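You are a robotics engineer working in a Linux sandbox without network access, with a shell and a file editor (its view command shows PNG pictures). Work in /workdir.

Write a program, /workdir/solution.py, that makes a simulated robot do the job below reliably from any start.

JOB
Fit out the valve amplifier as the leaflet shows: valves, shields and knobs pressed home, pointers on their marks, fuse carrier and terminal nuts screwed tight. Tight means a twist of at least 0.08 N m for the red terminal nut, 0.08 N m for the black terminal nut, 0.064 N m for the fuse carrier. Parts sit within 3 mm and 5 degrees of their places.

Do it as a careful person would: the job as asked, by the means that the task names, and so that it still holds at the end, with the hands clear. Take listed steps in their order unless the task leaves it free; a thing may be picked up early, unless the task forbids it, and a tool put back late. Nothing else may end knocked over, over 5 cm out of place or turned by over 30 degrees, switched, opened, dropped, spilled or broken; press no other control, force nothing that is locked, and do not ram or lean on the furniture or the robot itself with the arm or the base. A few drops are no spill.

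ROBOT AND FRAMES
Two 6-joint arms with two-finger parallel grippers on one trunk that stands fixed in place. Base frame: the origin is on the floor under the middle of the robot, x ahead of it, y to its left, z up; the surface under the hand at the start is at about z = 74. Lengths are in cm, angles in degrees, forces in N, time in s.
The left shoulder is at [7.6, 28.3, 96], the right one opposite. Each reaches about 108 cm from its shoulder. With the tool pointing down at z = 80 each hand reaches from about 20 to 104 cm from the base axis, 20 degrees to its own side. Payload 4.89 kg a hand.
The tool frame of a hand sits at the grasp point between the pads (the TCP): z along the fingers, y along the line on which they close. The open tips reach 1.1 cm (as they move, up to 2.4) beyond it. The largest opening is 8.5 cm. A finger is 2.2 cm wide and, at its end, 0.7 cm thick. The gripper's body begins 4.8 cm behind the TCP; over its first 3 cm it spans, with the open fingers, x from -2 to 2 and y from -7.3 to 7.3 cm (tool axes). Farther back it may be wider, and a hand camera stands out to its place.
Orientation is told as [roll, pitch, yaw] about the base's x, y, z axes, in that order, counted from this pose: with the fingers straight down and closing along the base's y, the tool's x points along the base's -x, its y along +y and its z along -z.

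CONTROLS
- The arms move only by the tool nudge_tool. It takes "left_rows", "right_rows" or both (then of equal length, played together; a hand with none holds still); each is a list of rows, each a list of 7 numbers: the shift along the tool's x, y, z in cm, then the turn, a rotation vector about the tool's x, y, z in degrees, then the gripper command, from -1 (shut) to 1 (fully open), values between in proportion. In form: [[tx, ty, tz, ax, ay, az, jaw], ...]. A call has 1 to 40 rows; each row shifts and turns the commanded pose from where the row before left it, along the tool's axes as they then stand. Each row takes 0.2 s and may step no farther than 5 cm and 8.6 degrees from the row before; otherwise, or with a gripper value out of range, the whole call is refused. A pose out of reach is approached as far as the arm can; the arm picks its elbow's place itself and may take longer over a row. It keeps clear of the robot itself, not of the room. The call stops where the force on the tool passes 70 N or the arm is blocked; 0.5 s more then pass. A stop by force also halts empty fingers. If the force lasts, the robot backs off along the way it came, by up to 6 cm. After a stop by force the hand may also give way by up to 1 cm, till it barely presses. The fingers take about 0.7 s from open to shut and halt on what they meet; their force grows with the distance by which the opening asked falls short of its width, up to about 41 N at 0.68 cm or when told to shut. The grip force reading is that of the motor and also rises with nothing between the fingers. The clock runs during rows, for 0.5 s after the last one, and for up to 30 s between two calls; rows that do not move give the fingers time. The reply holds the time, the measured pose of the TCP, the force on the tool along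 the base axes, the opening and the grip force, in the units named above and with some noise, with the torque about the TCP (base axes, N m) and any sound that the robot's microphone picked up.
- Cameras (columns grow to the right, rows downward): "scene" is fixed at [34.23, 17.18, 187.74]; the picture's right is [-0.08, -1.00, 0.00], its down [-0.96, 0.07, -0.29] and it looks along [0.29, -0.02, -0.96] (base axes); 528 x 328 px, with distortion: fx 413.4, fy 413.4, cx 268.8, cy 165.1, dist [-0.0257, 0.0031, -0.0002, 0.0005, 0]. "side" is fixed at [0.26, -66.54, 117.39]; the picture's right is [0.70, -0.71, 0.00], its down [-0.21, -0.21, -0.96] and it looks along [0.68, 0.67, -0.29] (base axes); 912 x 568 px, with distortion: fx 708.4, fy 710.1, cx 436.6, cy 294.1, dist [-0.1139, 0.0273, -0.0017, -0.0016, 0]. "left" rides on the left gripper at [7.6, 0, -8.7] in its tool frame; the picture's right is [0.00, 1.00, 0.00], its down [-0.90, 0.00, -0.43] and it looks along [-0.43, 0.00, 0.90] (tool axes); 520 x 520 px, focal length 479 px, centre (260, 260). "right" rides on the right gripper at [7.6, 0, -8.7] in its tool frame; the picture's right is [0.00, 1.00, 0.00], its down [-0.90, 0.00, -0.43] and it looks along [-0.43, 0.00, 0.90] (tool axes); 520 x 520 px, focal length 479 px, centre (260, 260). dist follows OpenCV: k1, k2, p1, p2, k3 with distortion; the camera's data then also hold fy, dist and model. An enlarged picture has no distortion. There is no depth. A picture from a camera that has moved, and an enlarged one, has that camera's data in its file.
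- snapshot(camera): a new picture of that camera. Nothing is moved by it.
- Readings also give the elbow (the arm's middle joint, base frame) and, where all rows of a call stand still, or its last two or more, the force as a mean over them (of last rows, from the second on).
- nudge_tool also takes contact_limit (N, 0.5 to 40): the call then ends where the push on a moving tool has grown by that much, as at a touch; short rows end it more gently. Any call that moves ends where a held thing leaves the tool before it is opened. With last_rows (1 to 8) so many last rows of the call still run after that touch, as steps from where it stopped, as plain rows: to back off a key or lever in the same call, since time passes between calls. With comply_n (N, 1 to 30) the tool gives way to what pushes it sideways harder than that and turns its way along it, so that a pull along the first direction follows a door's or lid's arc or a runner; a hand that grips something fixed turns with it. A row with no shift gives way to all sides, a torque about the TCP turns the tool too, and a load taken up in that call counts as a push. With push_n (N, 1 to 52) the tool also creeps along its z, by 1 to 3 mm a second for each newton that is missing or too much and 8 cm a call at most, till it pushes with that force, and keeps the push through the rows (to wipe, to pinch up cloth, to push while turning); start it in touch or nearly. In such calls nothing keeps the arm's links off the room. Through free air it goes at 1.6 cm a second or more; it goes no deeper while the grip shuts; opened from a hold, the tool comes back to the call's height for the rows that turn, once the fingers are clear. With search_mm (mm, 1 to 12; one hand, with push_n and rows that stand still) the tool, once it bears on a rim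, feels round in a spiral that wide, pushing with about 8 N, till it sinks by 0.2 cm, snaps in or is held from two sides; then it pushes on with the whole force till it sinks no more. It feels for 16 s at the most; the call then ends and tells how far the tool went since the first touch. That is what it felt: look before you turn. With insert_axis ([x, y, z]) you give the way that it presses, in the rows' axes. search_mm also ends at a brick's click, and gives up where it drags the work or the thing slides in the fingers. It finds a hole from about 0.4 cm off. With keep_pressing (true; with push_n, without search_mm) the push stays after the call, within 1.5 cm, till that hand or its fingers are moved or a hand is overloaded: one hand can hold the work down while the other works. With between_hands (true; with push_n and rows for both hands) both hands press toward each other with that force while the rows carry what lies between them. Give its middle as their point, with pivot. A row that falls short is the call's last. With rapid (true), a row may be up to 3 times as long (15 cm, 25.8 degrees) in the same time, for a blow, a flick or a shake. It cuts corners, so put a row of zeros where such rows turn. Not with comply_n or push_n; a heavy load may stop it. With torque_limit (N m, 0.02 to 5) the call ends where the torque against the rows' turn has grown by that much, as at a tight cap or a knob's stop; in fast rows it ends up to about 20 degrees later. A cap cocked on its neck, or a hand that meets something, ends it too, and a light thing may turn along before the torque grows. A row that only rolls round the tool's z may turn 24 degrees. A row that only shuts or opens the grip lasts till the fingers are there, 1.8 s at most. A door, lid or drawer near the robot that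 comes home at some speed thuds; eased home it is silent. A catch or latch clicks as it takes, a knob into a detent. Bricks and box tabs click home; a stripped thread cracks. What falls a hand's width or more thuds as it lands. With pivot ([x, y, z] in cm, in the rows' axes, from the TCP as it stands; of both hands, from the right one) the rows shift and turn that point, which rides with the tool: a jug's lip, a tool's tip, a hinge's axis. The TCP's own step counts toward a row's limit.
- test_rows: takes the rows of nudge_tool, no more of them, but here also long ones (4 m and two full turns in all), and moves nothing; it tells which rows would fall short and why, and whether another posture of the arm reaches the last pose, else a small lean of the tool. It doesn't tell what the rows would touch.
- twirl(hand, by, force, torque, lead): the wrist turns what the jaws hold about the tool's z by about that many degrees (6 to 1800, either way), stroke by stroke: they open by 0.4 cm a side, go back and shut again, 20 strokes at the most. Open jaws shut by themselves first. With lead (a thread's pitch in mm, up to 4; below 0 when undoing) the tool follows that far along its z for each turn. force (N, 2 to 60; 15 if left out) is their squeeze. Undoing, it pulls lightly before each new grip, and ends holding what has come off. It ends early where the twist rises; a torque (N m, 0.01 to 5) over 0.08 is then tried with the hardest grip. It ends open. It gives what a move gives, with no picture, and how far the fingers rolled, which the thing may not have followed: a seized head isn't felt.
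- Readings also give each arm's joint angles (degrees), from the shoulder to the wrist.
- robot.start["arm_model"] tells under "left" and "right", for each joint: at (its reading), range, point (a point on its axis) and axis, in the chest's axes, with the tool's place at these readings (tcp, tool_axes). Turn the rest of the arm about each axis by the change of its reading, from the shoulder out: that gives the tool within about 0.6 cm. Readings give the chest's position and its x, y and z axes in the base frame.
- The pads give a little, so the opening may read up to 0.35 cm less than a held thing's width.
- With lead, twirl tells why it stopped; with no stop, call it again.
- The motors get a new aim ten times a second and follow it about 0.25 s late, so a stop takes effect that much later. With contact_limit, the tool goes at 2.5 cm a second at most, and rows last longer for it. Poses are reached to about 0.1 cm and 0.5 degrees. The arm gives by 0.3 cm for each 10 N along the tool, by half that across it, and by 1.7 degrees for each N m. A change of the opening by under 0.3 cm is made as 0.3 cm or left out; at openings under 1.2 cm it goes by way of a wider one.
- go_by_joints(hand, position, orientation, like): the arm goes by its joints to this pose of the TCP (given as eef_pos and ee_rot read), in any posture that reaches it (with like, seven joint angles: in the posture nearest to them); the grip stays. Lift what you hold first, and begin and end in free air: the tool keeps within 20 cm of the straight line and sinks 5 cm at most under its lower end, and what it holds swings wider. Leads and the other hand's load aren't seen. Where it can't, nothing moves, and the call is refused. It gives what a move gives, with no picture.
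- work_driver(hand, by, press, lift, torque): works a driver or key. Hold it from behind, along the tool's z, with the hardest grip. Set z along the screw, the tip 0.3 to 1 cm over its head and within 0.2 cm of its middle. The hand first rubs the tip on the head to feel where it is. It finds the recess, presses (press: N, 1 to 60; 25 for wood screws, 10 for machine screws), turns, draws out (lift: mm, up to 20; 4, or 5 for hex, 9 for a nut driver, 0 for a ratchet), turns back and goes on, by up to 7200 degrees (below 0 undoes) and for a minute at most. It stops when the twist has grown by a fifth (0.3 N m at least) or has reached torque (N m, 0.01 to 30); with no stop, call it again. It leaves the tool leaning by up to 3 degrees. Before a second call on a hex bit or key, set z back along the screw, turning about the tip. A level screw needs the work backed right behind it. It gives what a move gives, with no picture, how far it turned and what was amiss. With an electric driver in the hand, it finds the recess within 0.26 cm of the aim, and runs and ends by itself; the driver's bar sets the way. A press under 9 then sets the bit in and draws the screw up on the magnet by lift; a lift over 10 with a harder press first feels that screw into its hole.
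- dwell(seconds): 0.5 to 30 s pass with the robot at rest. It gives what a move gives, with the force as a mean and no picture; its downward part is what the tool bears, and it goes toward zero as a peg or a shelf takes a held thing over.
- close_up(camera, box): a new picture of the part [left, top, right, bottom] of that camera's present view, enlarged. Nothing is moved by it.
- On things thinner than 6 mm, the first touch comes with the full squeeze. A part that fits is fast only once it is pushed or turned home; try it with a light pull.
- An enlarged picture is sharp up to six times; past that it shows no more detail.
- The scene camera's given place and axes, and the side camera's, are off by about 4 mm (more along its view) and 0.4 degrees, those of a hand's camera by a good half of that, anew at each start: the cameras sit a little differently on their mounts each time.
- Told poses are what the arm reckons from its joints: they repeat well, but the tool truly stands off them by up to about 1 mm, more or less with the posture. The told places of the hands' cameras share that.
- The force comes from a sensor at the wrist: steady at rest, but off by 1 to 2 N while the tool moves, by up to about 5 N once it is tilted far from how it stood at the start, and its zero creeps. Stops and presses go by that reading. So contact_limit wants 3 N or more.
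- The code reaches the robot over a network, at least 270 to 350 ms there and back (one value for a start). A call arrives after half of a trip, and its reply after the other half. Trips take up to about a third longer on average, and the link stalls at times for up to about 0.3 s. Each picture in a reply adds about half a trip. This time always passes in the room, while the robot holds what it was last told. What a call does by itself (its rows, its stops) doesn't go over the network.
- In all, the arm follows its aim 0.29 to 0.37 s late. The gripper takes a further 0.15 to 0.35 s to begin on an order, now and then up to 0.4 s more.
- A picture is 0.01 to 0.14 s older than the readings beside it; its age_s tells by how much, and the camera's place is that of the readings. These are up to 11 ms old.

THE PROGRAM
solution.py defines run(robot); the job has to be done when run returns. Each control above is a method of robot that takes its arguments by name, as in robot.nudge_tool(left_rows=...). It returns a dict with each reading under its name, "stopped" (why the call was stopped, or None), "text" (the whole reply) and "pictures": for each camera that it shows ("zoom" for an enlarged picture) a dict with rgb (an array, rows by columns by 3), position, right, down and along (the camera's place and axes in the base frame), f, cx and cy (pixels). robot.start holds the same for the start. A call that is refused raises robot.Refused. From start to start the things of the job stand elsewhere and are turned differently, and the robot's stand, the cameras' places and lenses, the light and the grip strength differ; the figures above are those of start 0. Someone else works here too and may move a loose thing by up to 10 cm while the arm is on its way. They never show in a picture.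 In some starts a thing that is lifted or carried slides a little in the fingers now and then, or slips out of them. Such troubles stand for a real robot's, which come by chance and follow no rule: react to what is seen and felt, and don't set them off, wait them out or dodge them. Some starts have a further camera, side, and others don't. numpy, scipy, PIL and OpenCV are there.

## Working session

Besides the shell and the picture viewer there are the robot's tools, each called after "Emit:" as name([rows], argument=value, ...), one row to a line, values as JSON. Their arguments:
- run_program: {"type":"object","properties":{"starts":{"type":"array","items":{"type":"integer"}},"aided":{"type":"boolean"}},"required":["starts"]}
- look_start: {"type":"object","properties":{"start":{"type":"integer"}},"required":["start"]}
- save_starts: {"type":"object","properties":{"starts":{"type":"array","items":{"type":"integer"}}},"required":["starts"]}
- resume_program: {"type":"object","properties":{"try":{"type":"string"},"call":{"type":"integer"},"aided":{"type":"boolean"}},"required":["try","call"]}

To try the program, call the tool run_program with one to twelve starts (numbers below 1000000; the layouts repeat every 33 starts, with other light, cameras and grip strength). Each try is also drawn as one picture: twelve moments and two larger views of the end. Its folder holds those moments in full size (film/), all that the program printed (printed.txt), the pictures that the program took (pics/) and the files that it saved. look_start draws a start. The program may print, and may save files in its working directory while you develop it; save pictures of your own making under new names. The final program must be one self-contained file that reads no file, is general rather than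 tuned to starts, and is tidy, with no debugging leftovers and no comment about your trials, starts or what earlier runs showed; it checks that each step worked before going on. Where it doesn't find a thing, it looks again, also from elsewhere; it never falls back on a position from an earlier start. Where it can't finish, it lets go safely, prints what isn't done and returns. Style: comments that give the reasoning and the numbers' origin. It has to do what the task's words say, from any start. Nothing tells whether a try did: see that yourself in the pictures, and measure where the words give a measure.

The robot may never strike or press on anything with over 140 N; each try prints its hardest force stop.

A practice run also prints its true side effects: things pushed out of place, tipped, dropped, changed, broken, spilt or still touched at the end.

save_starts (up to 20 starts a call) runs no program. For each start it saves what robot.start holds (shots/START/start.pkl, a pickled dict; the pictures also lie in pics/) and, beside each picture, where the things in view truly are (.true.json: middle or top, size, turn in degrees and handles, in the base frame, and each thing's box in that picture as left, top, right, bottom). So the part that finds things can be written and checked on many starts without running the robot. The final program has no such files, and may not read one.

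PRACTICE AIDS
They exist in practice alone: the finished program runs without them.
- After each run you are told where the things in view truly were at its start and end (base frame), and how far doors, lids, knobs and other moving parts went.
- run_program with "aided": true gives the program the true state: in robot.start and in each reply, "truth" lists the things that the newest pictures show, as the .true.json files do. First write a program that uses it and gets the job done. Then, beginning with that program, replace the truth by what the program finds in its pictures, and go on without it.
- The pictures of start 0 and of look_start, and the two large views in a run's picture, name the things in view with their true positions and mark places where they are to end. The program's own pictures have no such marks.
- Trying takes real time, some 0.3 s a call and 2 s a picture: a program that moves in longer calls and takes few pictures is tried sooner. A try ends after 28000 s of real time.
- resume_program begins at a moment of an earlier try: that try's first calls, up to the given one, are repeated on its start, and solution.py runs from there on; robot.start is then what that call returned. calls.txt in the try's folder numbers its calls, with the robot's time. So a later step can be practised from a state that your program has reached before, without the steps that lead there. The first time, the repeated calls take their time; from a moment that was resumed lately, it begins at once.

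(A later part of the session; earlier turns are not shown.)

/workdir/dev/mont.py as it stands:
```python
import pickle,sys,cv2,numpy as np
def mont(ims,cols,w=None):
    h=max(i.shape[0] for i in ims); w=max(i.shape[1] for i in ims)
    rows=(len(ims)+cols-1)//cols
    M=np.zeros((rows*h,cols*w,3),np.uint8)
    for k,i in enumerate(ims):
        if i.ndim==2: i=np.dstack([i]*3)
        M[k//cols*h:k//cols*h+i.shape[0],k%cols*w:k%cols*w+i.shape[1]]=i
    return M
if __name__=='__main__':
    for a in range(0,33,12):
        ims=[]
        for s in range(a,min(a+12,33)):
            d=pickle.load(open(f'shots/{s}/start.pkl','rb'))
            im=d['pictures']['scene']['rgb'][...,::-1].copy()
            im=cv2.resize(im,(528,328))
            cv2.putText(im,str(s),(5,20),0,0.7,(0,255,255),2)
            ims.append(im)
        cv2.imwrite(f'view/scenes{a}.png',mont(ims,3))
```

View /workdir/view/scenes0.png

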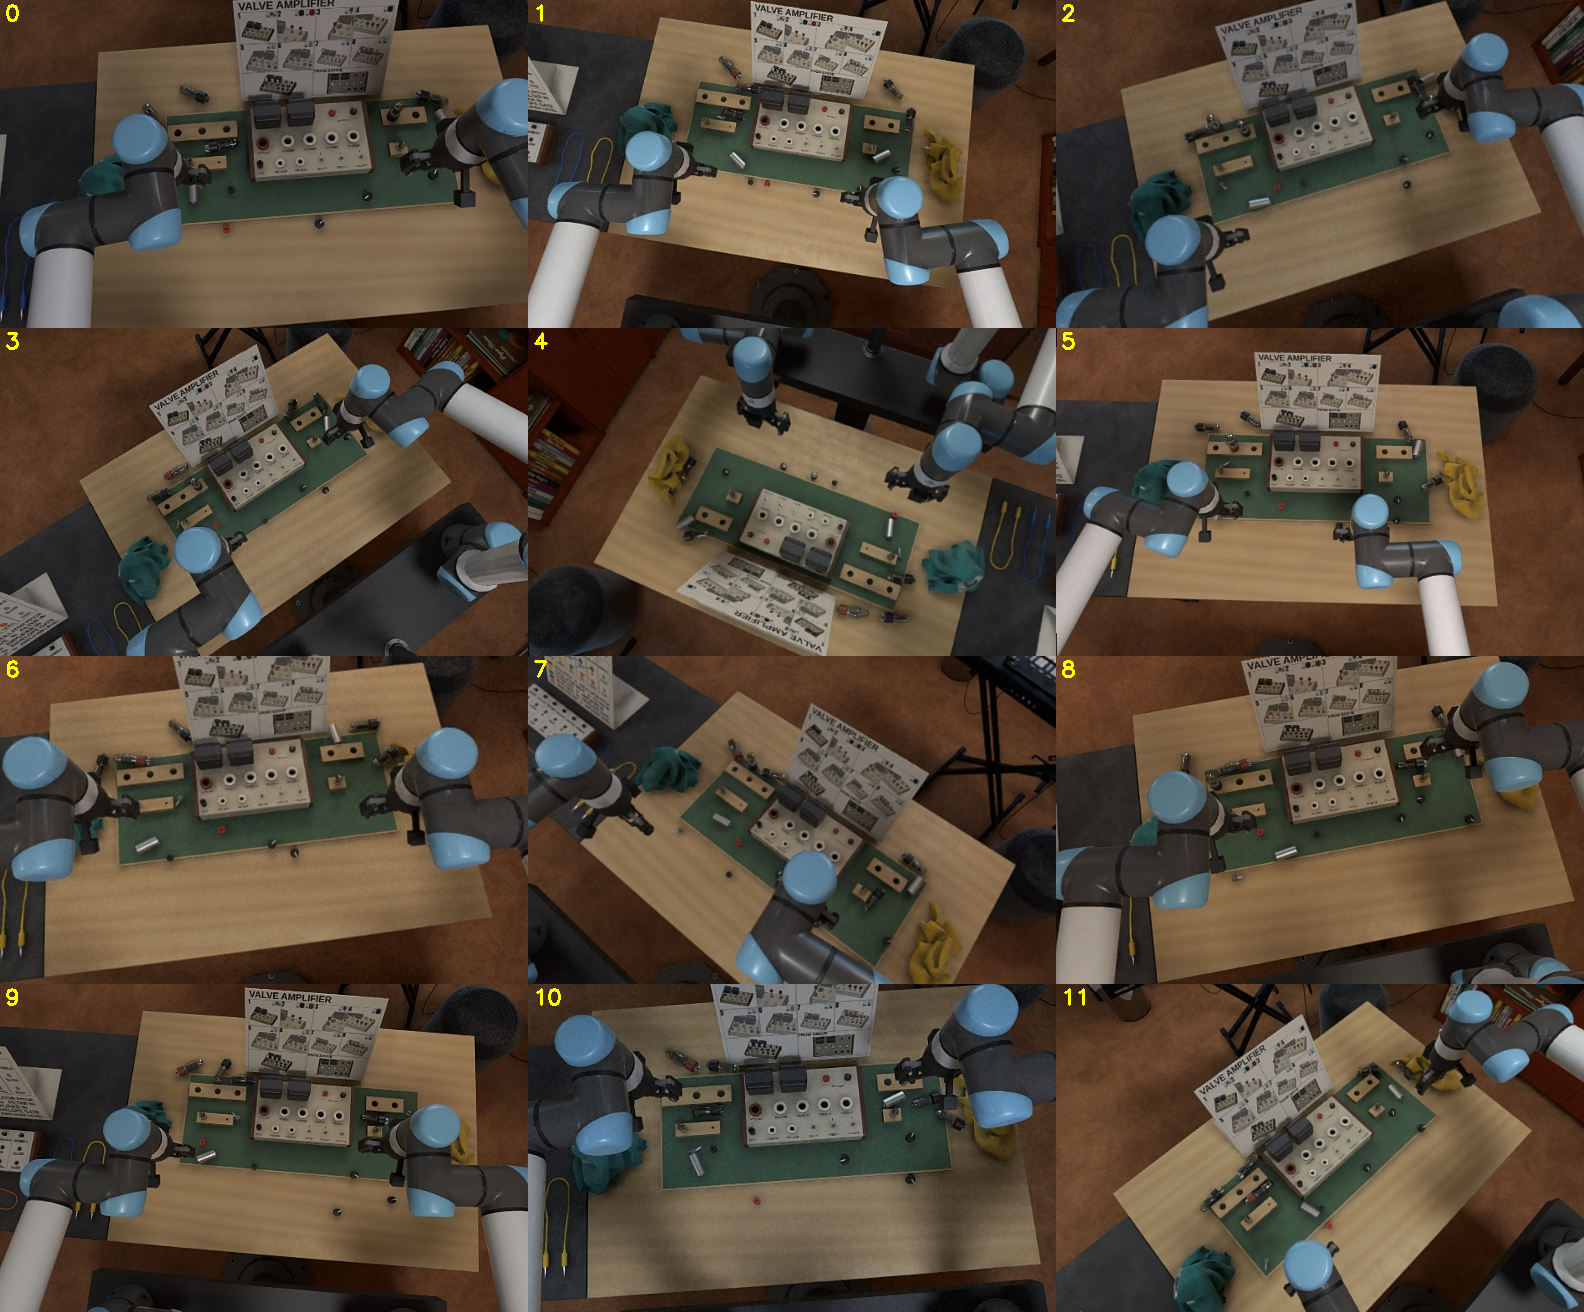

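```bash
cd /workdir; python3 - <<'EOF'
import json,glob
names={}
for f in glob.glob('shots/*/pics/*.true.json'):
    for t in json.load(open(f))['things']:
        names.setdefault(t['name'],t)
for n,t in names.items(): print(t)
EOF
cat > dev/lib0.py <<'EOF'
import numpy as np, cv2, pickle
from scipy.spatial.transform import Rotation as Rot
R0=np.array([[-1,0,0],[0,1,0],[0,0,-1.]])
def rpy2R(rpy): return Rot.from_euler('xyz',rpy,degrees=True).as_matrix()@R0
def R2rpy(R): return Rot.from_matrix(R@R0.T).as_euler('xyz',degrees=True)
class Bot:
    def __init__(s,robot):
        s.r=robot; s.last=robot.start
        s.cmd={h:[np.array(s.last[h+'_eef_pos']),rpy2R(s.last[h+'_ee_rot'])] for h in('left','right')}
        s.jaw={'left':1.,'right':1.}
    def pose(s,h): return np.array(s.last[h+'_eef_pos']),rpy2R(s.last[h+'_ee_rot'])
    def rows(s,h,p,R=None,jaw=None,step=4.,ang=8.,start=None):
        p0,Ra=start or s.pose(h)
        R=Ra if R is None else R
        jaw=s.jaw[h] if jaw is None else jaw
        p=np.array(p,float)
        rv=Rot.from_matrix(Ra.T@R).as_rotvec()
        n=int(max(1,np.ceil(np.linalg.norm(p-p0)/step),np.ceil(np.degrees(np.linalg.norm(rv))/ang)))
        out=[];Rc=Ra
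        for i in range(n):
            out.append([*map(float,Rc.T@(p-p0)/n),*map(float,np.degrees(rv/n)),float(jaw)])
            Rc=Rc@Rot.from_rotvec(rv/n).as_matrix()
        return out
    def move(s,h,p,R=None,jaw=None,step=4.,ang=8.,**kw):
        rows=s.rows(h,p,R,jaw,step,ang)
        if jaw is not None: s.jaw[h]=jaw
        for i in range(0,len(rows),40):
            s.last=s.r.nudge_tool(**{h+'_rows':rows[i:i+40]},**kw)
        return s.last
EOF
cat > dev/e1.py <<'EOF'
def run(robot):
    b=Bot(robot)
    r=b.move('left',[56,40,105],rpy2R([0,0,0]))
    print(r['text']); print(r.keys(), r['pictures'].keys())
    r=b.move('right',[72,3,108],rpy2R([0,-35,0]))
    print(r['text'])
    robot.snapshot(camera='right')
    for box in ([0,0,260,260],[260,0,520,260],[0,130,260,390],[260,130,520,390],[130,130,390,390],[0,260,260,520],[260,260,520,520]):
        r=robot.close_up(camera='right',box=box)
    print(r['text']); print({k:(v.shape if k=='rgb' else v) for k,v in r['pictures']['zoom'].items()})
    r=b.move('right',[66,3,105],rpy2R([0,25,0]))
    robot.snapshot(camera='right')
    r=b.move('right',[72,3,100],rpy2R([0,25,0]))
    robot.snapshot(camera='right')
    for box in ([0,0,260,260],[260,0,520,260],[0,260,260,520],[260,260,520,520]):
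        r=robot.close_up(camera='right',box=box)
    r=robot.close_up(camera='scene',box=[230,0,400,180])
    r=robot.close_up(camera='side',box=[440,160,700,400])
EOF
cat dev/lib0.py dev/e1.py > solution.py
```

```text
{'name': 'rectifier valve', 'centre': [89.2, 30.0, 75.9], 'size': [4.2, 4.0, 10.9], 'yaw': -17.0, 'tilt': 87, 'foot_top_z': [73.0, 78.8], 'box': [359, 256, 371, 275]}
{'name': 'power valve', 'centre': [84.7, 40.6, 76.3], 'size': [3.3, 3.3, 9.7], 'yaw': 152.0, 'tilt': 93, 'foot_top_z': [74.2, 78.5], 'box': [311, 248, 342, 273]}
{'name': 'small valve', 'centre': [69.0, 36.5, 79.0], 'size': [2.1, 2.0, 5.4], 'yaw': -90.0, 'tilt': 0, 'foot_top_z': [76.3, 81.7], 'box': [264, 262, 277, 288]}
{'name': 'valve shield', 'centre': [53.1, 29.1, 76.2], 'size': [2.8, 2.8, 6.2], 'yaw': 80.0, 'tilt': 90, 'foot_top_z': [74.5, 77.8], 'box': [195, 320, 237, 347]}
{'name': 'pointer knob', 'centre': [50.4, -14.5, 74.9], 'size': [2.5, 2.5, 1.8], 'yaw': 75.0, 'tilt': 0, 'foot_top_z': [74.0, 75.8], 'box': [380, 454, 401, 479]}
{'name': 'red terminal nut', 'centre': [62.4, 27.8, 75.5], 'size': [2.0, 2.0, 1.5], 'yaw': -172.0, 'tilt': 0, 'foot_top_z': [74.8, 76.3], 'box': [263, 314, 275, 326]}
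{'name': 'black terminal nut', 'centre': [53.6, 12.0, 75.5], 'size': [2.0, 2.0, 1.5], 'yaw': -30.0, 'tilt': 0, 'foot_top_z': [74.8, 76.3], 'box': [274, 365, 289, 381]}
{'name': 'fuse carrier', 'centre': [70.9, 40.0, 75.7], 'size': [1.8, 1.8, 3.4], 'yaw': -120.0, 'tilt': 90, 'foot_top_z': [74.6, 76.8]}
{'name': 'amplifier chassis', 'centre': [73.0, 3.0, 80.5], 'size': [34.0, 20.2, 11.4], 'yaw': -90.0, 'tilt': 0, 'foot_top_z': [74.8, 86.2], 'box': [298, 246, 549, 418]}
{'name': 'teal recital t-shirt', 'centre': [73.9, 64.0, 77.5], 'corners': [[84.2, 57.7, 74.7], [77.8, 72.5, 75.0], [63.1, 70.8, 74.4], [71.1, 54.0, 74.6]], 'top_z': 86.7, 'own_corners': [[65.8, 64.5, 74.2], [73.4, 66.3, 74.1], [75.5, 54.1, 74.1], [67.9, 71.3, 74.3]], 'lies_open': 0.17, 'neck': [83.1, 58.7, 74.2], 'box': [36, 422, 251, 608]}
{'name': 'duster', 'centre': [77.7, -59.2, 75.6], 'corners': [[85.8, -64.3, 74.1], [90.3, -51.3, 74.1], [68.1, -56.3, 76.1], [64.7, -64.0, 75.8]], 'top_z': 78.9, 'own_corners': [[90.3, -51.3, 74.1], [81.6, -57.3, 74.0], [71.4, -65.9, 74.1], [83.9, -62.9, 75.8]], 'lies_open': 0.27, 'box': [518, 255, 655, 290]}
{'name': 'green work board', 'centre': [79.0, -7.0, 75.5], 'size': [82.0, 33.0, 3.0], 'yaw': -90.0, 'tilt': 0, 'foot_top_z': [74.0, 77.0], 'box': [220, 298, 616, 450]}
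```

Emit:
run_program(starts=[0], aided=true)

```text
start 0: the program ran to its end; ended at 14 s after 20 calls; force stops 0; side effects: none; picture: runs/003_start0/film.png
truly, at the start (base frame, cm): rectifier valve middle [83.7, 47.1, 75.9], turned 115.0 degrees; power valve middle [74.0, 27.4, 76.4], turned -163.0 degrees; power valve middle [91.2, 35.2, 75.6], turned -39.0 degrees; power valve middle [79.0, -22.0, 79.9], turned -90.0 degrees; power valve middle [83.6, -34.8, 76.4], turned 170.0 degrees; small valve middle [69.0, 36.5, 79.0], turned -90.0 degrees; valve shield middle [61.4, 36.0, 76.2], turned 91.0 degrees; small valve middle [69.0, -22.0, 79.0], turned -90.0 degrees; valve shield middle [76.8, -36.8, 76.2], turned -69.0 degrees; pointer knob middle [56.3, -11.6, 75.7], turned 32.0 degrees; pointer knob middle [50.0, 2.4, 74.9], turned -155.0 degrees; pointer knob middle [60.9, -30.8, 75.7], turned -122.0 degrees; red terminal nut middle [50.6, 27.6, 74.7], turned 7.0 degrees; black terminal nut middle [61.2, 25.7, 75.5], turned -51.0 degrees; fuse carrier middle [62.6, 47.4, 74.9], turned 93.0 degrees; teal recital t-shirt middle [63.9, 59.0, 77.5], its own corners (two of the hem, then the upper outer ends) [[55.8, 59.5, 74.2], [63.4, 61.3, 74.1], [65.5, 49.1, 74.1], [57.9, 66.3, 74.3]], the middle of its top edge [73.1, 53.7, 74.2], 17% lying open
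truly, at the end (base frame, cm): rectifier valve middle [83.7, 47.1, 75.9], turned 115.0 degrees; power valve middle [74.0, 27.4, 76.4], turned -163.0 degrees; power valve middle [91.2, 35.2, 75.6], turned -39.0 degrees; power valve middle [79.0, -22.0, 79.9], turned -90.0 degrees; power valve middle [83.6, -34.8, 76.4], turned 170.0 degrees; small valve middle [69.0, 36.5, 79.0], turned -90.0 degrees; valve shield middle [61.4, 36.0, 76.2], turned 91.0 degrees; small valve middle [69.0, -22.0, 79.0], turned -90.0 degrees; valve shield middle [76.8, -36.8, 76.2], turned -69.0 degrees; pointer knob middle [56.3, -11.6, 75.7], turned 32.0 degrees; pointer knob middle [50.0, 2.4, 74.9], turned -155.0 degrees; pointer knob middle [60.9, -30.8, 75.7], turned -122.0 degrees; red terminal nut middle [50.6, 27.6, 74.7], turned 7.0 degrees; black terminal nut middle [61.2, 25.7, 75.5], turned -51.0 degrees; fuse carrier middle [62.6, 47.4, 74.9], turned 93.0 degrees; amplifier chassis middle [73.0, 3.0, 80.5], turned -90.0 degrees
t: 1.2
left_eef_pos: [55.95, 40.02, 105.03]
left_ee_rot: [-0.1, 0.0, 0.0]
left_ft_force: [0.2, -0.1, -0.1]
left_torque: [0.01, 0.0, -0.01]
left_grip_width: 8.53
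left_grasp_force: 0.0
left_joint angles: [-13.3, 0.1, 0.0, 103.6, 103.7, 89.9, -13.4]
left_elbow: [6.2, 41.29, 138.51]
right_eef_pos: [53.77, -15.56, 111.03]
right_ee_rot: [0.1, 0.0, 0.0]
right_ft_force: [-0.1, 0.1, 0.0]
right_torque: [-0.01, -0.02, 0.0]
right_grip_width: 8.53
right_grasp_force: 0.1
right_joint angles: [14.7, 5.2, 0.0, 89.3, 94.5, 89.9, 14.8]
right_elbow: [9.59, -40.31, 138.3]
left joints allow a turn about the tool's z of: [160.0, -180.0]
chest position: [-0.01, -0.02, 96.0]
chest axes: [[1.0, 0.0, 0.0], [0.0, 1.0, 0.0], [0.0, 0.0, 1.0]]
dict_keys(['stopped', 'text', 't', 'left_eef_pos', 'left_ee_rot', 'left_ft_force', 'left_torque', 'left_grip_width', 'left_grasp_force', 'left_joint angles', 'left_elbow', 'right_eef_pos', 'right_ee_rot', 'right_ft_force', 'right_torque', 'right_grip_width', 'right_grasp_force', 'right_joint angles', 'right_elbow', "left joints allow a turn about the tool's z of", 'chest position', 'chest axes', 'truth', 'pictures']) dict_keys([])
t: 3.5
left_eef_pos: [55.96, 39.97, 105.02]
left_ee_rot: [0.0, 0.0, -0.1]
left_ft_force: [0.3, -0.3, -0.3]
left_torque: [0.02, 0.03, -0.02]
left_grip_width: 8.53
left_grasp_force: 0.1
left_joint angles: [-13.2, 0.2, 0.0, 103.6, 103.7, 90.0, -13.3]
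left_elbow: [6.3, 41.3, 138.52]
right_eef_pos: [72.04, 3.0, 107.98]
right_ee_rot: [-0.3, -34.7, -0.1]
right_ft_force: [0.6, 0.7, -0.5]
right_torque: [-0.09, -0.01, -0.05]
right_grip_width: 8.53
right_grasp_force: 0.0
right_joint angles: [29.6, 30.0, 0.0, 74.8, 135.7, 106.6, 25.2]
right_elbow: [24.19, -30.91, 132.79]
right joints allow a turn about the tool's z of: [150.0, -200.0]
chest position: [-0.01, -0.02, 96.0]
chest axes: [[1.0, 0.0001, 0.0], [-0.0001, 1.0, 0.0], [0.0, 0.0, 1.0]]
2.00 times; it has an f, cx and cy of its own
{'position': array([ 60.76,   2.95, 110.74]), 'right': array([ 2.3e-03,  1.0e+00, -5.0e-04]), 'down': array([ 4.961e-01, -7.000e-04,  8.682e-01]), 'along': array([ 0.8682, -0.0022, -0.4961]), 'f': 958.2, 'cx': 0.0, 'cy': 0.0, 'age_s': 0.037, 'rgb': (520, 520, 3)}
```

```bash
cd /workdir; ls -la runs/003_start0 runs/003_start0/*/; cat runs/003_start0/calls.txt
```

```text
runs/003_start0:
total 976
drwxr-xr-x 4 agent agent   4096 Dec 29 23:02 .
drwxr-xr-x 3 agent agent   4096 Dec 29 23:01 ..
-rw-r--r-- 1 agent agent    368 Jan  1  1970 calls.txt
drwxr-xr-x 2 agent agent   4096 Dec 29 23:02 film
-rw-r--r-- 1 agent agent 970010 Jan  1  1970 film.png
drwxr-xr-x 2 agent agent   4096 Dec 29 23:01 pics
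-rw-r--r-- 1 agent agent   2207 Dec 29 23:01 printed.txt
-rw-r--r-- 1 agent agent   2352 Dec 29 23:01 solution.py

runs/003_start0/film/:
total 2744
drwxr-xr-x 2 agent agent   4096 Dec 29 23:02 .
drwxr-xr-x 4 agent agent   4096 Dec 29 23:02 ..
-rw-r--r-- 1 agent agent 238174 Jan  1  1970 00_0s.png
-rw-r--r-- 1 agent agent 238174 Jan  1  1970 01_0s.png
-rw-r--r-- 1 agent agent 222155 Jan  1  1970 02_5s.png
-rw-r--r-- 1 agent agent 222155 Jan  1  1970 03_5s.png
-rw-r--r-- 1 agent agent 222155 Jan  1  1970 04_5s.png
-rw-r--r-- 1 agent agent 222155 Jan  1  1970 05_5s.png
-rw-r--r-- 1 agent agent 228747 Jan  1  1970 06_11s.png
-rw-r--r-- 1 agent agent 228747 Jan  1  1970 07_11s.png
-rw-r--r-- 1 agent agent 228747 Jan  1  1970 08_11s.png
-rw-r--r-- 1 agent agent 228747 Jan  1  1970 09_11s.png
-rw-r--r-- 1 agent agent 247366 Jan  1  1970 10_14s.png
-rw-r--r-- 1 agent agent 247366 Jan  1  1970 11_14s.png

runs/003_start0/pics/:
total 8448
drwxr-xr-x 2 agent agent   4096 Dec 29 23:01 .
drwxr-xr-x 4 agent agent   4096 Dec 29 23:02 ..
-rw-r--r-- 1 agent agent    193 Jan  1  1970 000_left.json
-rw-r--r-- 1 agent agent 277940 Jan  1  1970 000_left.png
-rw-r--r-- 1 agent agent    194 Jan  1  1970 000_right.json
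-rw-r--r-- 1 agent agent 407098 Jan  1  1970 000_right.png
-rw-r--r-- 1 agent agent    274 Jan  1  1970 000_scene.json
-rw-r--r-- 1 agent agent 212615 Jan  1  1970 000_scene.png
-rw-r--r-- 1 agent agent    274 Jan  1  1970 000_side.json
-rw-r--r-- 1 agent agent 828666 Jan  1  1970 000_side.png
-rw-r--r-- 1 agent agent    193 Jan  1  1970 003_right.json
-rw-r--r-- 1 agent agent 437854 Jan  1  1970 003_right.png
-rw-r--r-- 1 agent agent    192 Jan  1  1970 004_zoom.json
-rw-r--r-- 1 agent agent 411295 Jan  1  1970 004_zoom.png
-rw-r--r-- 1 agent agent    192 Jan  1  1970 005_zoom.json
-rw-r--r-- 1 agent agent 401116 Jan  1  1970 005_zoom.png
-rw-r--r-- 1 agent agent    194 Jan  1  1970 006_zoom.json
-rw-r--r-- 1 agent agent 423483 Jan  1  1970 006_zoom.png
-rw-r--r-- 1 agent agent    192 Jan  1  1970 008_zoom.json
-rw-r--r-- 1 agent agent 417948 Jan  1  1970 008_zoom.png
-rw-r--r-- 1 agent agent    194 Jan  1  1970 009_zoom.json
-rw-r--r-- 1 agent agent 426641 Jan  1  1970 009_zoom.png
-rw-r--r-- 1 agent agent    192 Jan  1  1970 010_zoom.json
-rw-r--r-- 1 agent agent 419246 Jan  1  1970 010_zoom.png
-rw-r--r-- 1 agent agent    190 Jan  1  1970 011_zoom.json
-rw-r--r-- 1 agent agent 427180 Jan  1  1970 011_zoom.png
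-rw-r--r-- 1 agent agent    192 Jan  1  1970 013_right.json
-rw-r--r-- 1 agent agent 397070 Jan  1  1970 013_right.png
-rw-r--r-- 1 agent agent    191 Jan  1  1970 016_right.json
-rw-r--r-- 1 agent agent 399088 Jan  1  1970 016_right.png
-rw-r--r-- 1 agent agent    188 Jan  1  1970 017_zoom.json
-rw-r--r-- 1 agent agent 379690 Jan  1  1970 017_zoom.png
-rw-r--r-- 1 agent agent    187 Jan  1  1970 018_zoom.json
-rw-r--r-- 1 agent agent 377446 Jan  1  1970 018_zoom.png
-rw-r--r-- 1 agent agent    186 Jan  1  1970 019_zoom.json
-rw-r--r-- 1 agent agent 397701 Jan  1  1970 019_zoom.png
-rw-r--r-- 1 agent agent    185 Jan  1  1970 020_zoom.json
-rw-r--r-- 1 agent agent 394436 Jan  1  1970 020_zoom.png
-rw-r--r-- 1 agent agent    195 Jan  1  1970 021_zoom.json
-rw-r--r-- 1 agent agent 236500 Jan  1  1970 021_zoom.png
-rw-r--r-- 1 agent agent    195 Jan  1  1970 022_zoom.json
-rw-r--r-- 1 agent agent 844492 Jan  1  1970 022_zoom.png
1 1.2 s nudge_tool
2 3.5 s nudge_tool
3 3.9 s snapshot
4 4.3 s close_up
5 4.8 s close_up
6 5.3 s close_up
7 5.7 s close_up
8 6.2 s close_up
9 6.6 s close_up
10 7.0 s close_up
11 9.7 s nudge_tool
12 10.0 s snapshot
13 11.3 s nudge_tool
14 11.6 s snapshot
15 12.0 s close_up
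16 12.4 s close_up
17 12.9 s close_up
18 13.3 s close_up
19 13.8 s close_up
20 14.2 s close_up
```

View /workdir/runs/003_start0/film.png

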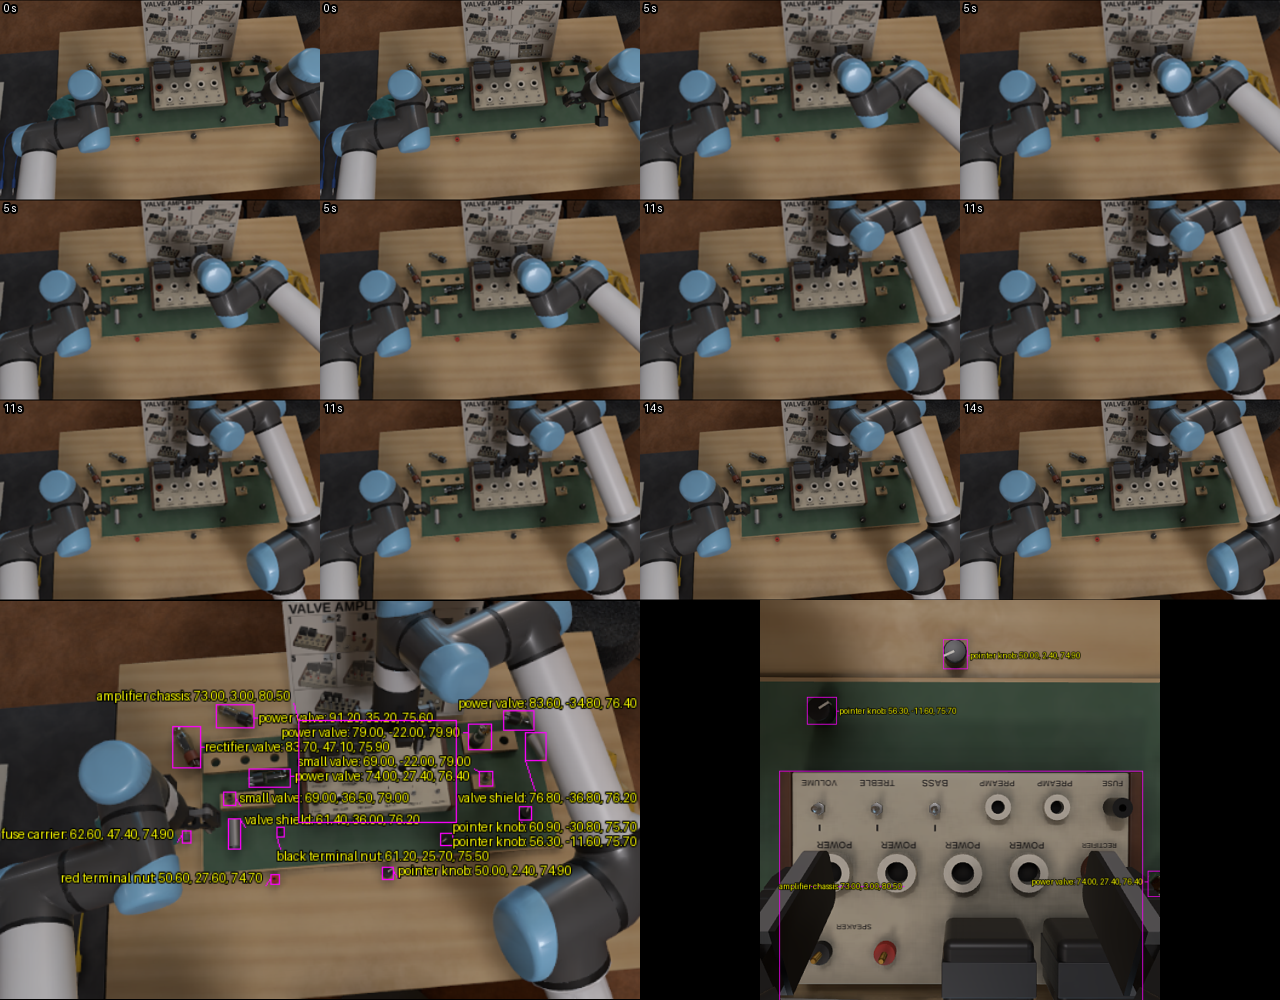

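```bash
cd /workdir; python3 - <<'EOF'
import cv2,numpy as np
P='runs/003_start0/pics/'
r=lambda n:cv2.imread(P+n)[::-1,::-1]
cv2.imwrite('view/a.png',np.hstack([r('003_right.png'),r('008_zoom.png')]))
cv2.imwrite('view/b.png',np.vstack([np.hstack([r('011_zoom.png'),r('010_zoom.png')]),np.hstack([r('005_zoom.png'),r('004_zoom.png')])]))
cv2.imwrite('view/c.png',np.vstack([np.hstack([r('020_zoom.png'),r('019_zoom.png')]),np.hstack([r('018_zoom.png'),r('017_zoom.png')])]))
EOF
```

```text
(no output)
```

View /workdir/view/b.png

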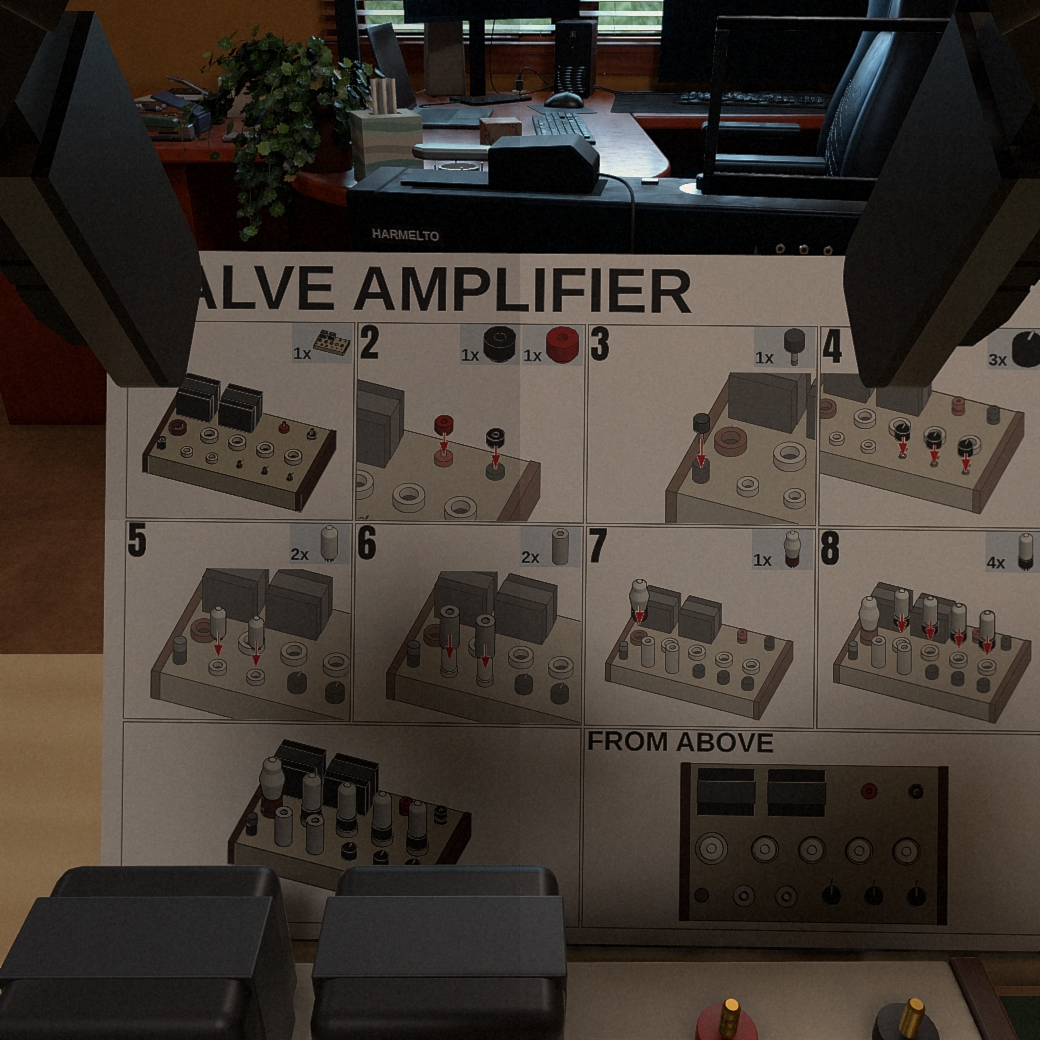

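View /workdir/view/c.png

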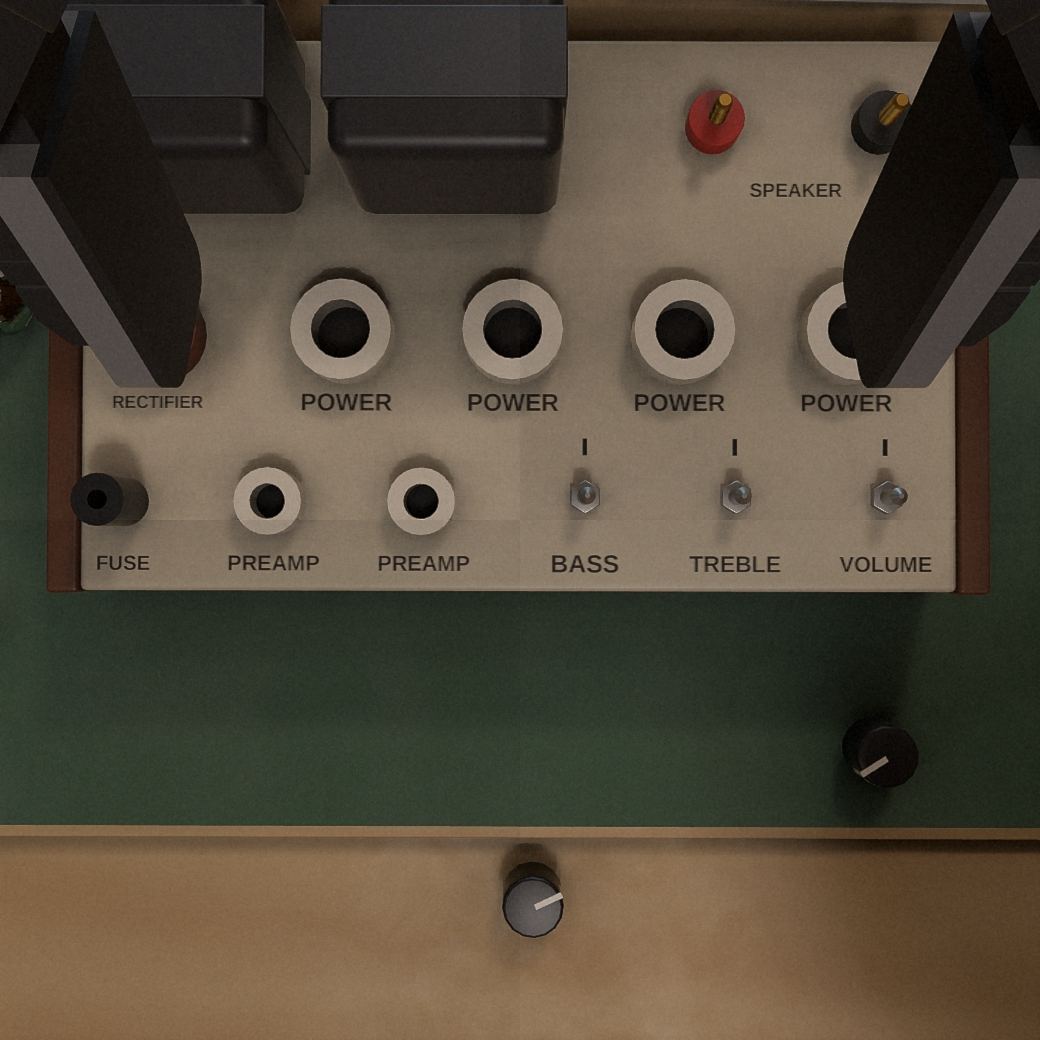

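```bash
cd /workdir; cat > dev/kin.py <<'EOF'
import numpy as np,pickle
from scipy.spatial.transform import Rotation as Rot
d=pickle.load(open('shots/0/start.pkl','rb'))
for h in('left','right'):
    m=d['arm_model'][h]
    P=np.array(m['point']);A=np.array(m['axis']);at=np.array(m['at'])
    def fk(q):
        R=np.eye(3);t=np.zeros(3);pts=[];ax=[]
        for i in range(7):
            pts.append(R@P[i]+t);ax.append(R@A[i])
            if not A[i].any(): continue
            Ri=Rot.from_rotvec(A[i]/np.linalg.norm(A[i])*np.radians(q[i]-at[i])).as_matrix()
            t=t+R@(P[i]-Ri@P[i]);R=R@Ri
        return R@m['tcp']+t,R@np.array(m['tool_axes']).T,np.array(pts),np.array(ax)
    np.set_printoptions(precision=3,suppress=True)
    print(h)
    for x in fk(np.zeros(7)): print(x)
EOF
python3 dev/kin.py
cat > dev/e2.py <<'EOF'
CAMP=np.array([7.6,0,-8.7]); CAMA=np.array([-0.4294,0,0.9031])
def proj(pic,P):
    d=np.array(P)-pic['position']
    z=d@pic['along']
    return np.array([pic['cx']+pic['f']*(d@pic['right'])/z,pic['cy']+pic['f']*(d@pic['down'])/z]),z
def view(b,h,P,rpy,dist,size):
    R=rpy2R(rpy)
    # aim 8 degrees above the picture's middle, clear of the fingers
    a=np.array([-np.sin(np.radians(20)),0,np.cos(np.radians(20))])
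    p=np.array(P)-R@(CAMP+a*dist)
    r=b.move(h,p,R)
    if r['stopped']: print(r['text'])
    p,R=b.pose(h)
    cam=dict(position=p+R@CAMP,along=R@CAMA,right=R@[0,1,0],down=R@[-0.9031,0,-0.4294],f=479.1,cx=260,cy=260)
    uv,z=proj(cam,P); s=size/2*479/z
    r=b.r.close_up(camera=h,box=[int(uv[0]-s),int(uv[1]-s),int(uv[0]-s)+int(2*s),int(uv[1]-s)+int(2*s)])
def run(robot):
    b=Bot(robot)
    import time
    view(b,'left',[74,27.4,76.4],[0,20,0],28,12)
    view(b,'left',[74,27.4,76.4],[-30,20,0],28,12)
    view(b,'left',[83.7,47.1,75.9],[0,20,0],28,13)
    view(b,'left',[69,36.5,79],[0,-35,0],28,8)
    view(b,'left',[61.4,36,76.2],[0,20,0],25,8)
    view(b,'left',[61.4,36,76.2],[0,-30,0],28,8)
    view(b,'left',[62.6,47.4,74.9],[0,20,0],28,5)
    view(b,'left',[50.6,27.6,74.7],[0,-20,0],25,4)
    b.move('left',[60,25,103],rpy2R([0,0,0]))
    view(b,'left',[66.5,16.5,82],[0,-25,0],25,6)
    view(b,'left',[66.5,9,81],[0,-25,0],25,10)
    b.move('left',[56,40,105],rpy2R([0,0,0]))
    view(b,'right',[79,-22,80],[0,-35,0],30,12)
    view(b,'right',[76.8,-36.8,76.2],[0,-20,0],28,10)
    view(b,'right',[56.3,-11.6,75.7],[0,-20,0],25,4.5)
    view(b,'right',[66.5,-9,81],[0,-35,0],25,5)
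    view(b,'right',[79.5,-6.5,82],[0,-35,0],25,10)
    view(b,'right',[73,-3,81],[0,-25,0],25,10)
    b.move('right',[56,-20,105],rpy2R([0,0,0]))
    b.move('left',[60,15,105],rpy2R([0,0,0]))
    b.move('right',[60,-22,112],rpy2R([80,0,0]))
    robot.snapshot(camera='right')
    b.move('left',[60,15,105],rpy2R([0,0,90]))
    robot.snapshot(camera='right')
    b.move('left',[60,15,105],rpy2R([0,0,90]),jaw=-0.3)
    robot.snapshot(camera='right')
    b.move('left',[60,15,105],rpy2R([0,0,90]),jaw=-1)
    robot.snapshot(camera='right')
    robot.snapshot(camera='left')
EOF
cat dev/lib0.py dev/e2.py > solution.py
```

```text
left
[16.001  4.401 81.701]
[[-1.  0.  0.]
 [-0.  0. -1.]
 [-0. -1. -0.]]
[[ 6.    42.     0.   ]
 [ 6.002 28.202  0.   ]
 [ 6.002 28.202  0.   ]
 [ 5.997 41.302 42.502]
 [ 5.998 41.302 81.701]
 [ 6.    28.602 81.701]
 [15.999 18.601 81.705]]
[[ 0.  0. -1.]
 [ 0.  1.  0.]
 [ 0.  0.  0.]
 [ 0.  1.  0.]
 [-0. -1. -0.]
 [ 1. -0. -0.]
 [-0.  1.  0.]]
right
[15.989 -4.393 81.704]
[[-1. -0.  0.]
 [ 0. -0.  1.]
 [-0.  1.  0.]]
[[  6.    -42.      0.   ]
 [  6.    -28.196   0.   ]
 [  6.    -28.196   0.   ]
 [  5.999 -41.3    42.496]
 [  5.989 -41.305  81.7  ]
 [  5.99  -28.598  81.7  ]
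 [ 15.987 -18.593  81.698]]
[[ 0.  0.  1.]
 [ 0.  1.  0.]
 [ 0.  0.  0.]
 [ 0.  1.  0.]
 [-0. -1. -0.]
 [-1.  0. -0.]
 [ 0.  1.  0.]]
```

Emit:
run_program(starts=[0])

```text
start 0: the program ran to its end; ended at 64 s after 45 calls; force stops 0; side effects: none; picture: runs/004_start0/film.png
truly, at the start (base frame, cm): rectifier valve middle [83.7, 47.1, 75.9], turned 115.0 degrees; power valve middle [74.0, 27.4, 76.4], turned -163.0 degrees; power valve middle [91.2, 35.2, 75.6], turned -39.0 degrees; power valve middle [79.0, -22.0, 79.9], turned -90.0 degrees; power valve middle [83.6, -34.8, 76.4], turned 170.0 degrees; small valve middle [69.0, 36.5, 79.0], turned -90.0 degrees; valve shield middle [61.4, 36.0, 76.2], turned 91.0 degrees; small valve middle [69.0, -22.0, 79.0], turned -90.0 degrees; valve shield middle [76.8, -36.8, 76.2], turned -69.0 degrees; pointer knob middle [56.3, -11.6, 75.7], turned 32.0 degrees; pointer knob middle [50.0, 2.4, 74.9], turned -155.0 degrees; pointer knob middle [60.9, -30.8, 75.7], turned -122.0 degrees; red terminal nut middle [50.6, 27.6, 74.7], turned 7.0 degrees; black terminal nut middle [61.2, 25.7, 75.5], turned -51.0 degrees; fuse carrier middle [62.6, 47.4, 74.9], turned 93.0 degrees; teal recital t-shirt middle [63.9, 59.0, 77.5], its own corners (two of the hem, then the upper outer ends) [[55.8, 59.5, 74.2], [63.4, 61.3, 74.1], [65.5, 49.1, 74.1], [57.9, 66.3, 74.3]], the middle of its top edge [73.1, 53.7, 74.2], 17% lying open
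truly, at the end (base frame, cm): rectifier valve middle [83.7, 47.1, 75.9], turned 115.0 degrees; power valve middle [74.0, 27.4, 76.4], turned -163.0 degrees; power valve middle [91.2, 35.2, 75.6], turned -39.0 degrees; power valve middle [79.0, -22.0, 79.9], turned -90.0 degrees; power valve middle [83.6, -34.8, 76.4], turned 170.0 degrees; small valve middle [69.0, 36.5, 79.0], turned -90.0 degrees; valve shield middle [61.4, 36.0, 76.2], turned 91.0 degrees; small valve middle [69.0, -22.0, 79.0], turned -90.0 degrees; valve shield middle [76.8, -36.8, 76.2], turned -69.0 degrees; pointer knob middle [56.3, -11.6, 75.7], turned 32.0 degrees; pointer knob middle [50.0, 2.4, 74.9], turned -155.0 degrees; pointer knob middle [60.9, -30.8, 75.7], turned -122.0 degrees; red terminal nut middle [50.6, 27.6, 74.7], turned 7.0 degrees; black terminal nut middle [61.2, 25.7, 75.5], turned -51.0 degrees; fuse carrier middle [62.6, 47.4, 74.9], turned 93.0 degrees; amplifier chassis middle [73.0, 3.0, 80.5], turned -90.0 degrees
```

```bash
cd /workdir; ls runs; ls runs/*4_start0/pics | grep png | tr '\n' ' '
```

```text
003_start0
004_start0
000_left.png 000_right.png 000_scene.png 000_side.png 002_zoom.png 004_zoom.png 007_zoom.png 009_zoom.png 012_zoom.png 014_zoom.png 017_zoom.png 019_zoom.png 023_zoom.png 025_zoom.png 029_zoom.png 031_zoom.png 034_zoom.png 036_zoom.png 038_zoom.png 041_zoom.png 046_right.png 049_right.png 051_right.png 053_right.png 054_left.png 
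```

```bash
cd /workdir; cat > dev/m.py <<'EOF'
import sys,cv2,glob,numpy as np
sys.path.insert(0,'dev')
from mont import mont
# usage: m.py out cols size gain files...
out,cols,size,gain=sys.argv[1],int(sys.argv[2]),int(sys.argv[3]),float(sys.argv[4])
ims=[]
for f in sys.argv[5:]:
    im=cv2.imread(f)
    s=size/max(im.shape[:2]); im=cv2.resize(im,None,fx=s,fy=s,interpolation=cv2.INTER_AREA if s<1 else cv2.INTER_LINEAR)
    im=(255*(im/255.)**(1/gain)).astype(np.uint8)
    cv2.putText(im,f.split('/')[-1][:-4],(3,14),0,0.45,(0,255,255),1)
    ims.append(im)
cv2.imwrite('view/'+out+'.png',mont(ims,cols))
EOF
P=runs/004_start0/pics; python3 dev/m.py a 3 520 1.5 $(ls $P/*zoom.png | head -9); python3 dev/m.py b 4 420 1.5 $(ls $P/*zoom.png | tail -7) $P/046* $P/049*.png $P/051*.png $P/053*.png $P/054*.png 2>/dev/null || python3 dev/m.py b 4 420 1.5 $(ls $P/*zoom.png | tail -7) $P/046*.png $P/049*.png $P/051*.png $P/053*.png $P/054*.png
```

```text
(no output)
```

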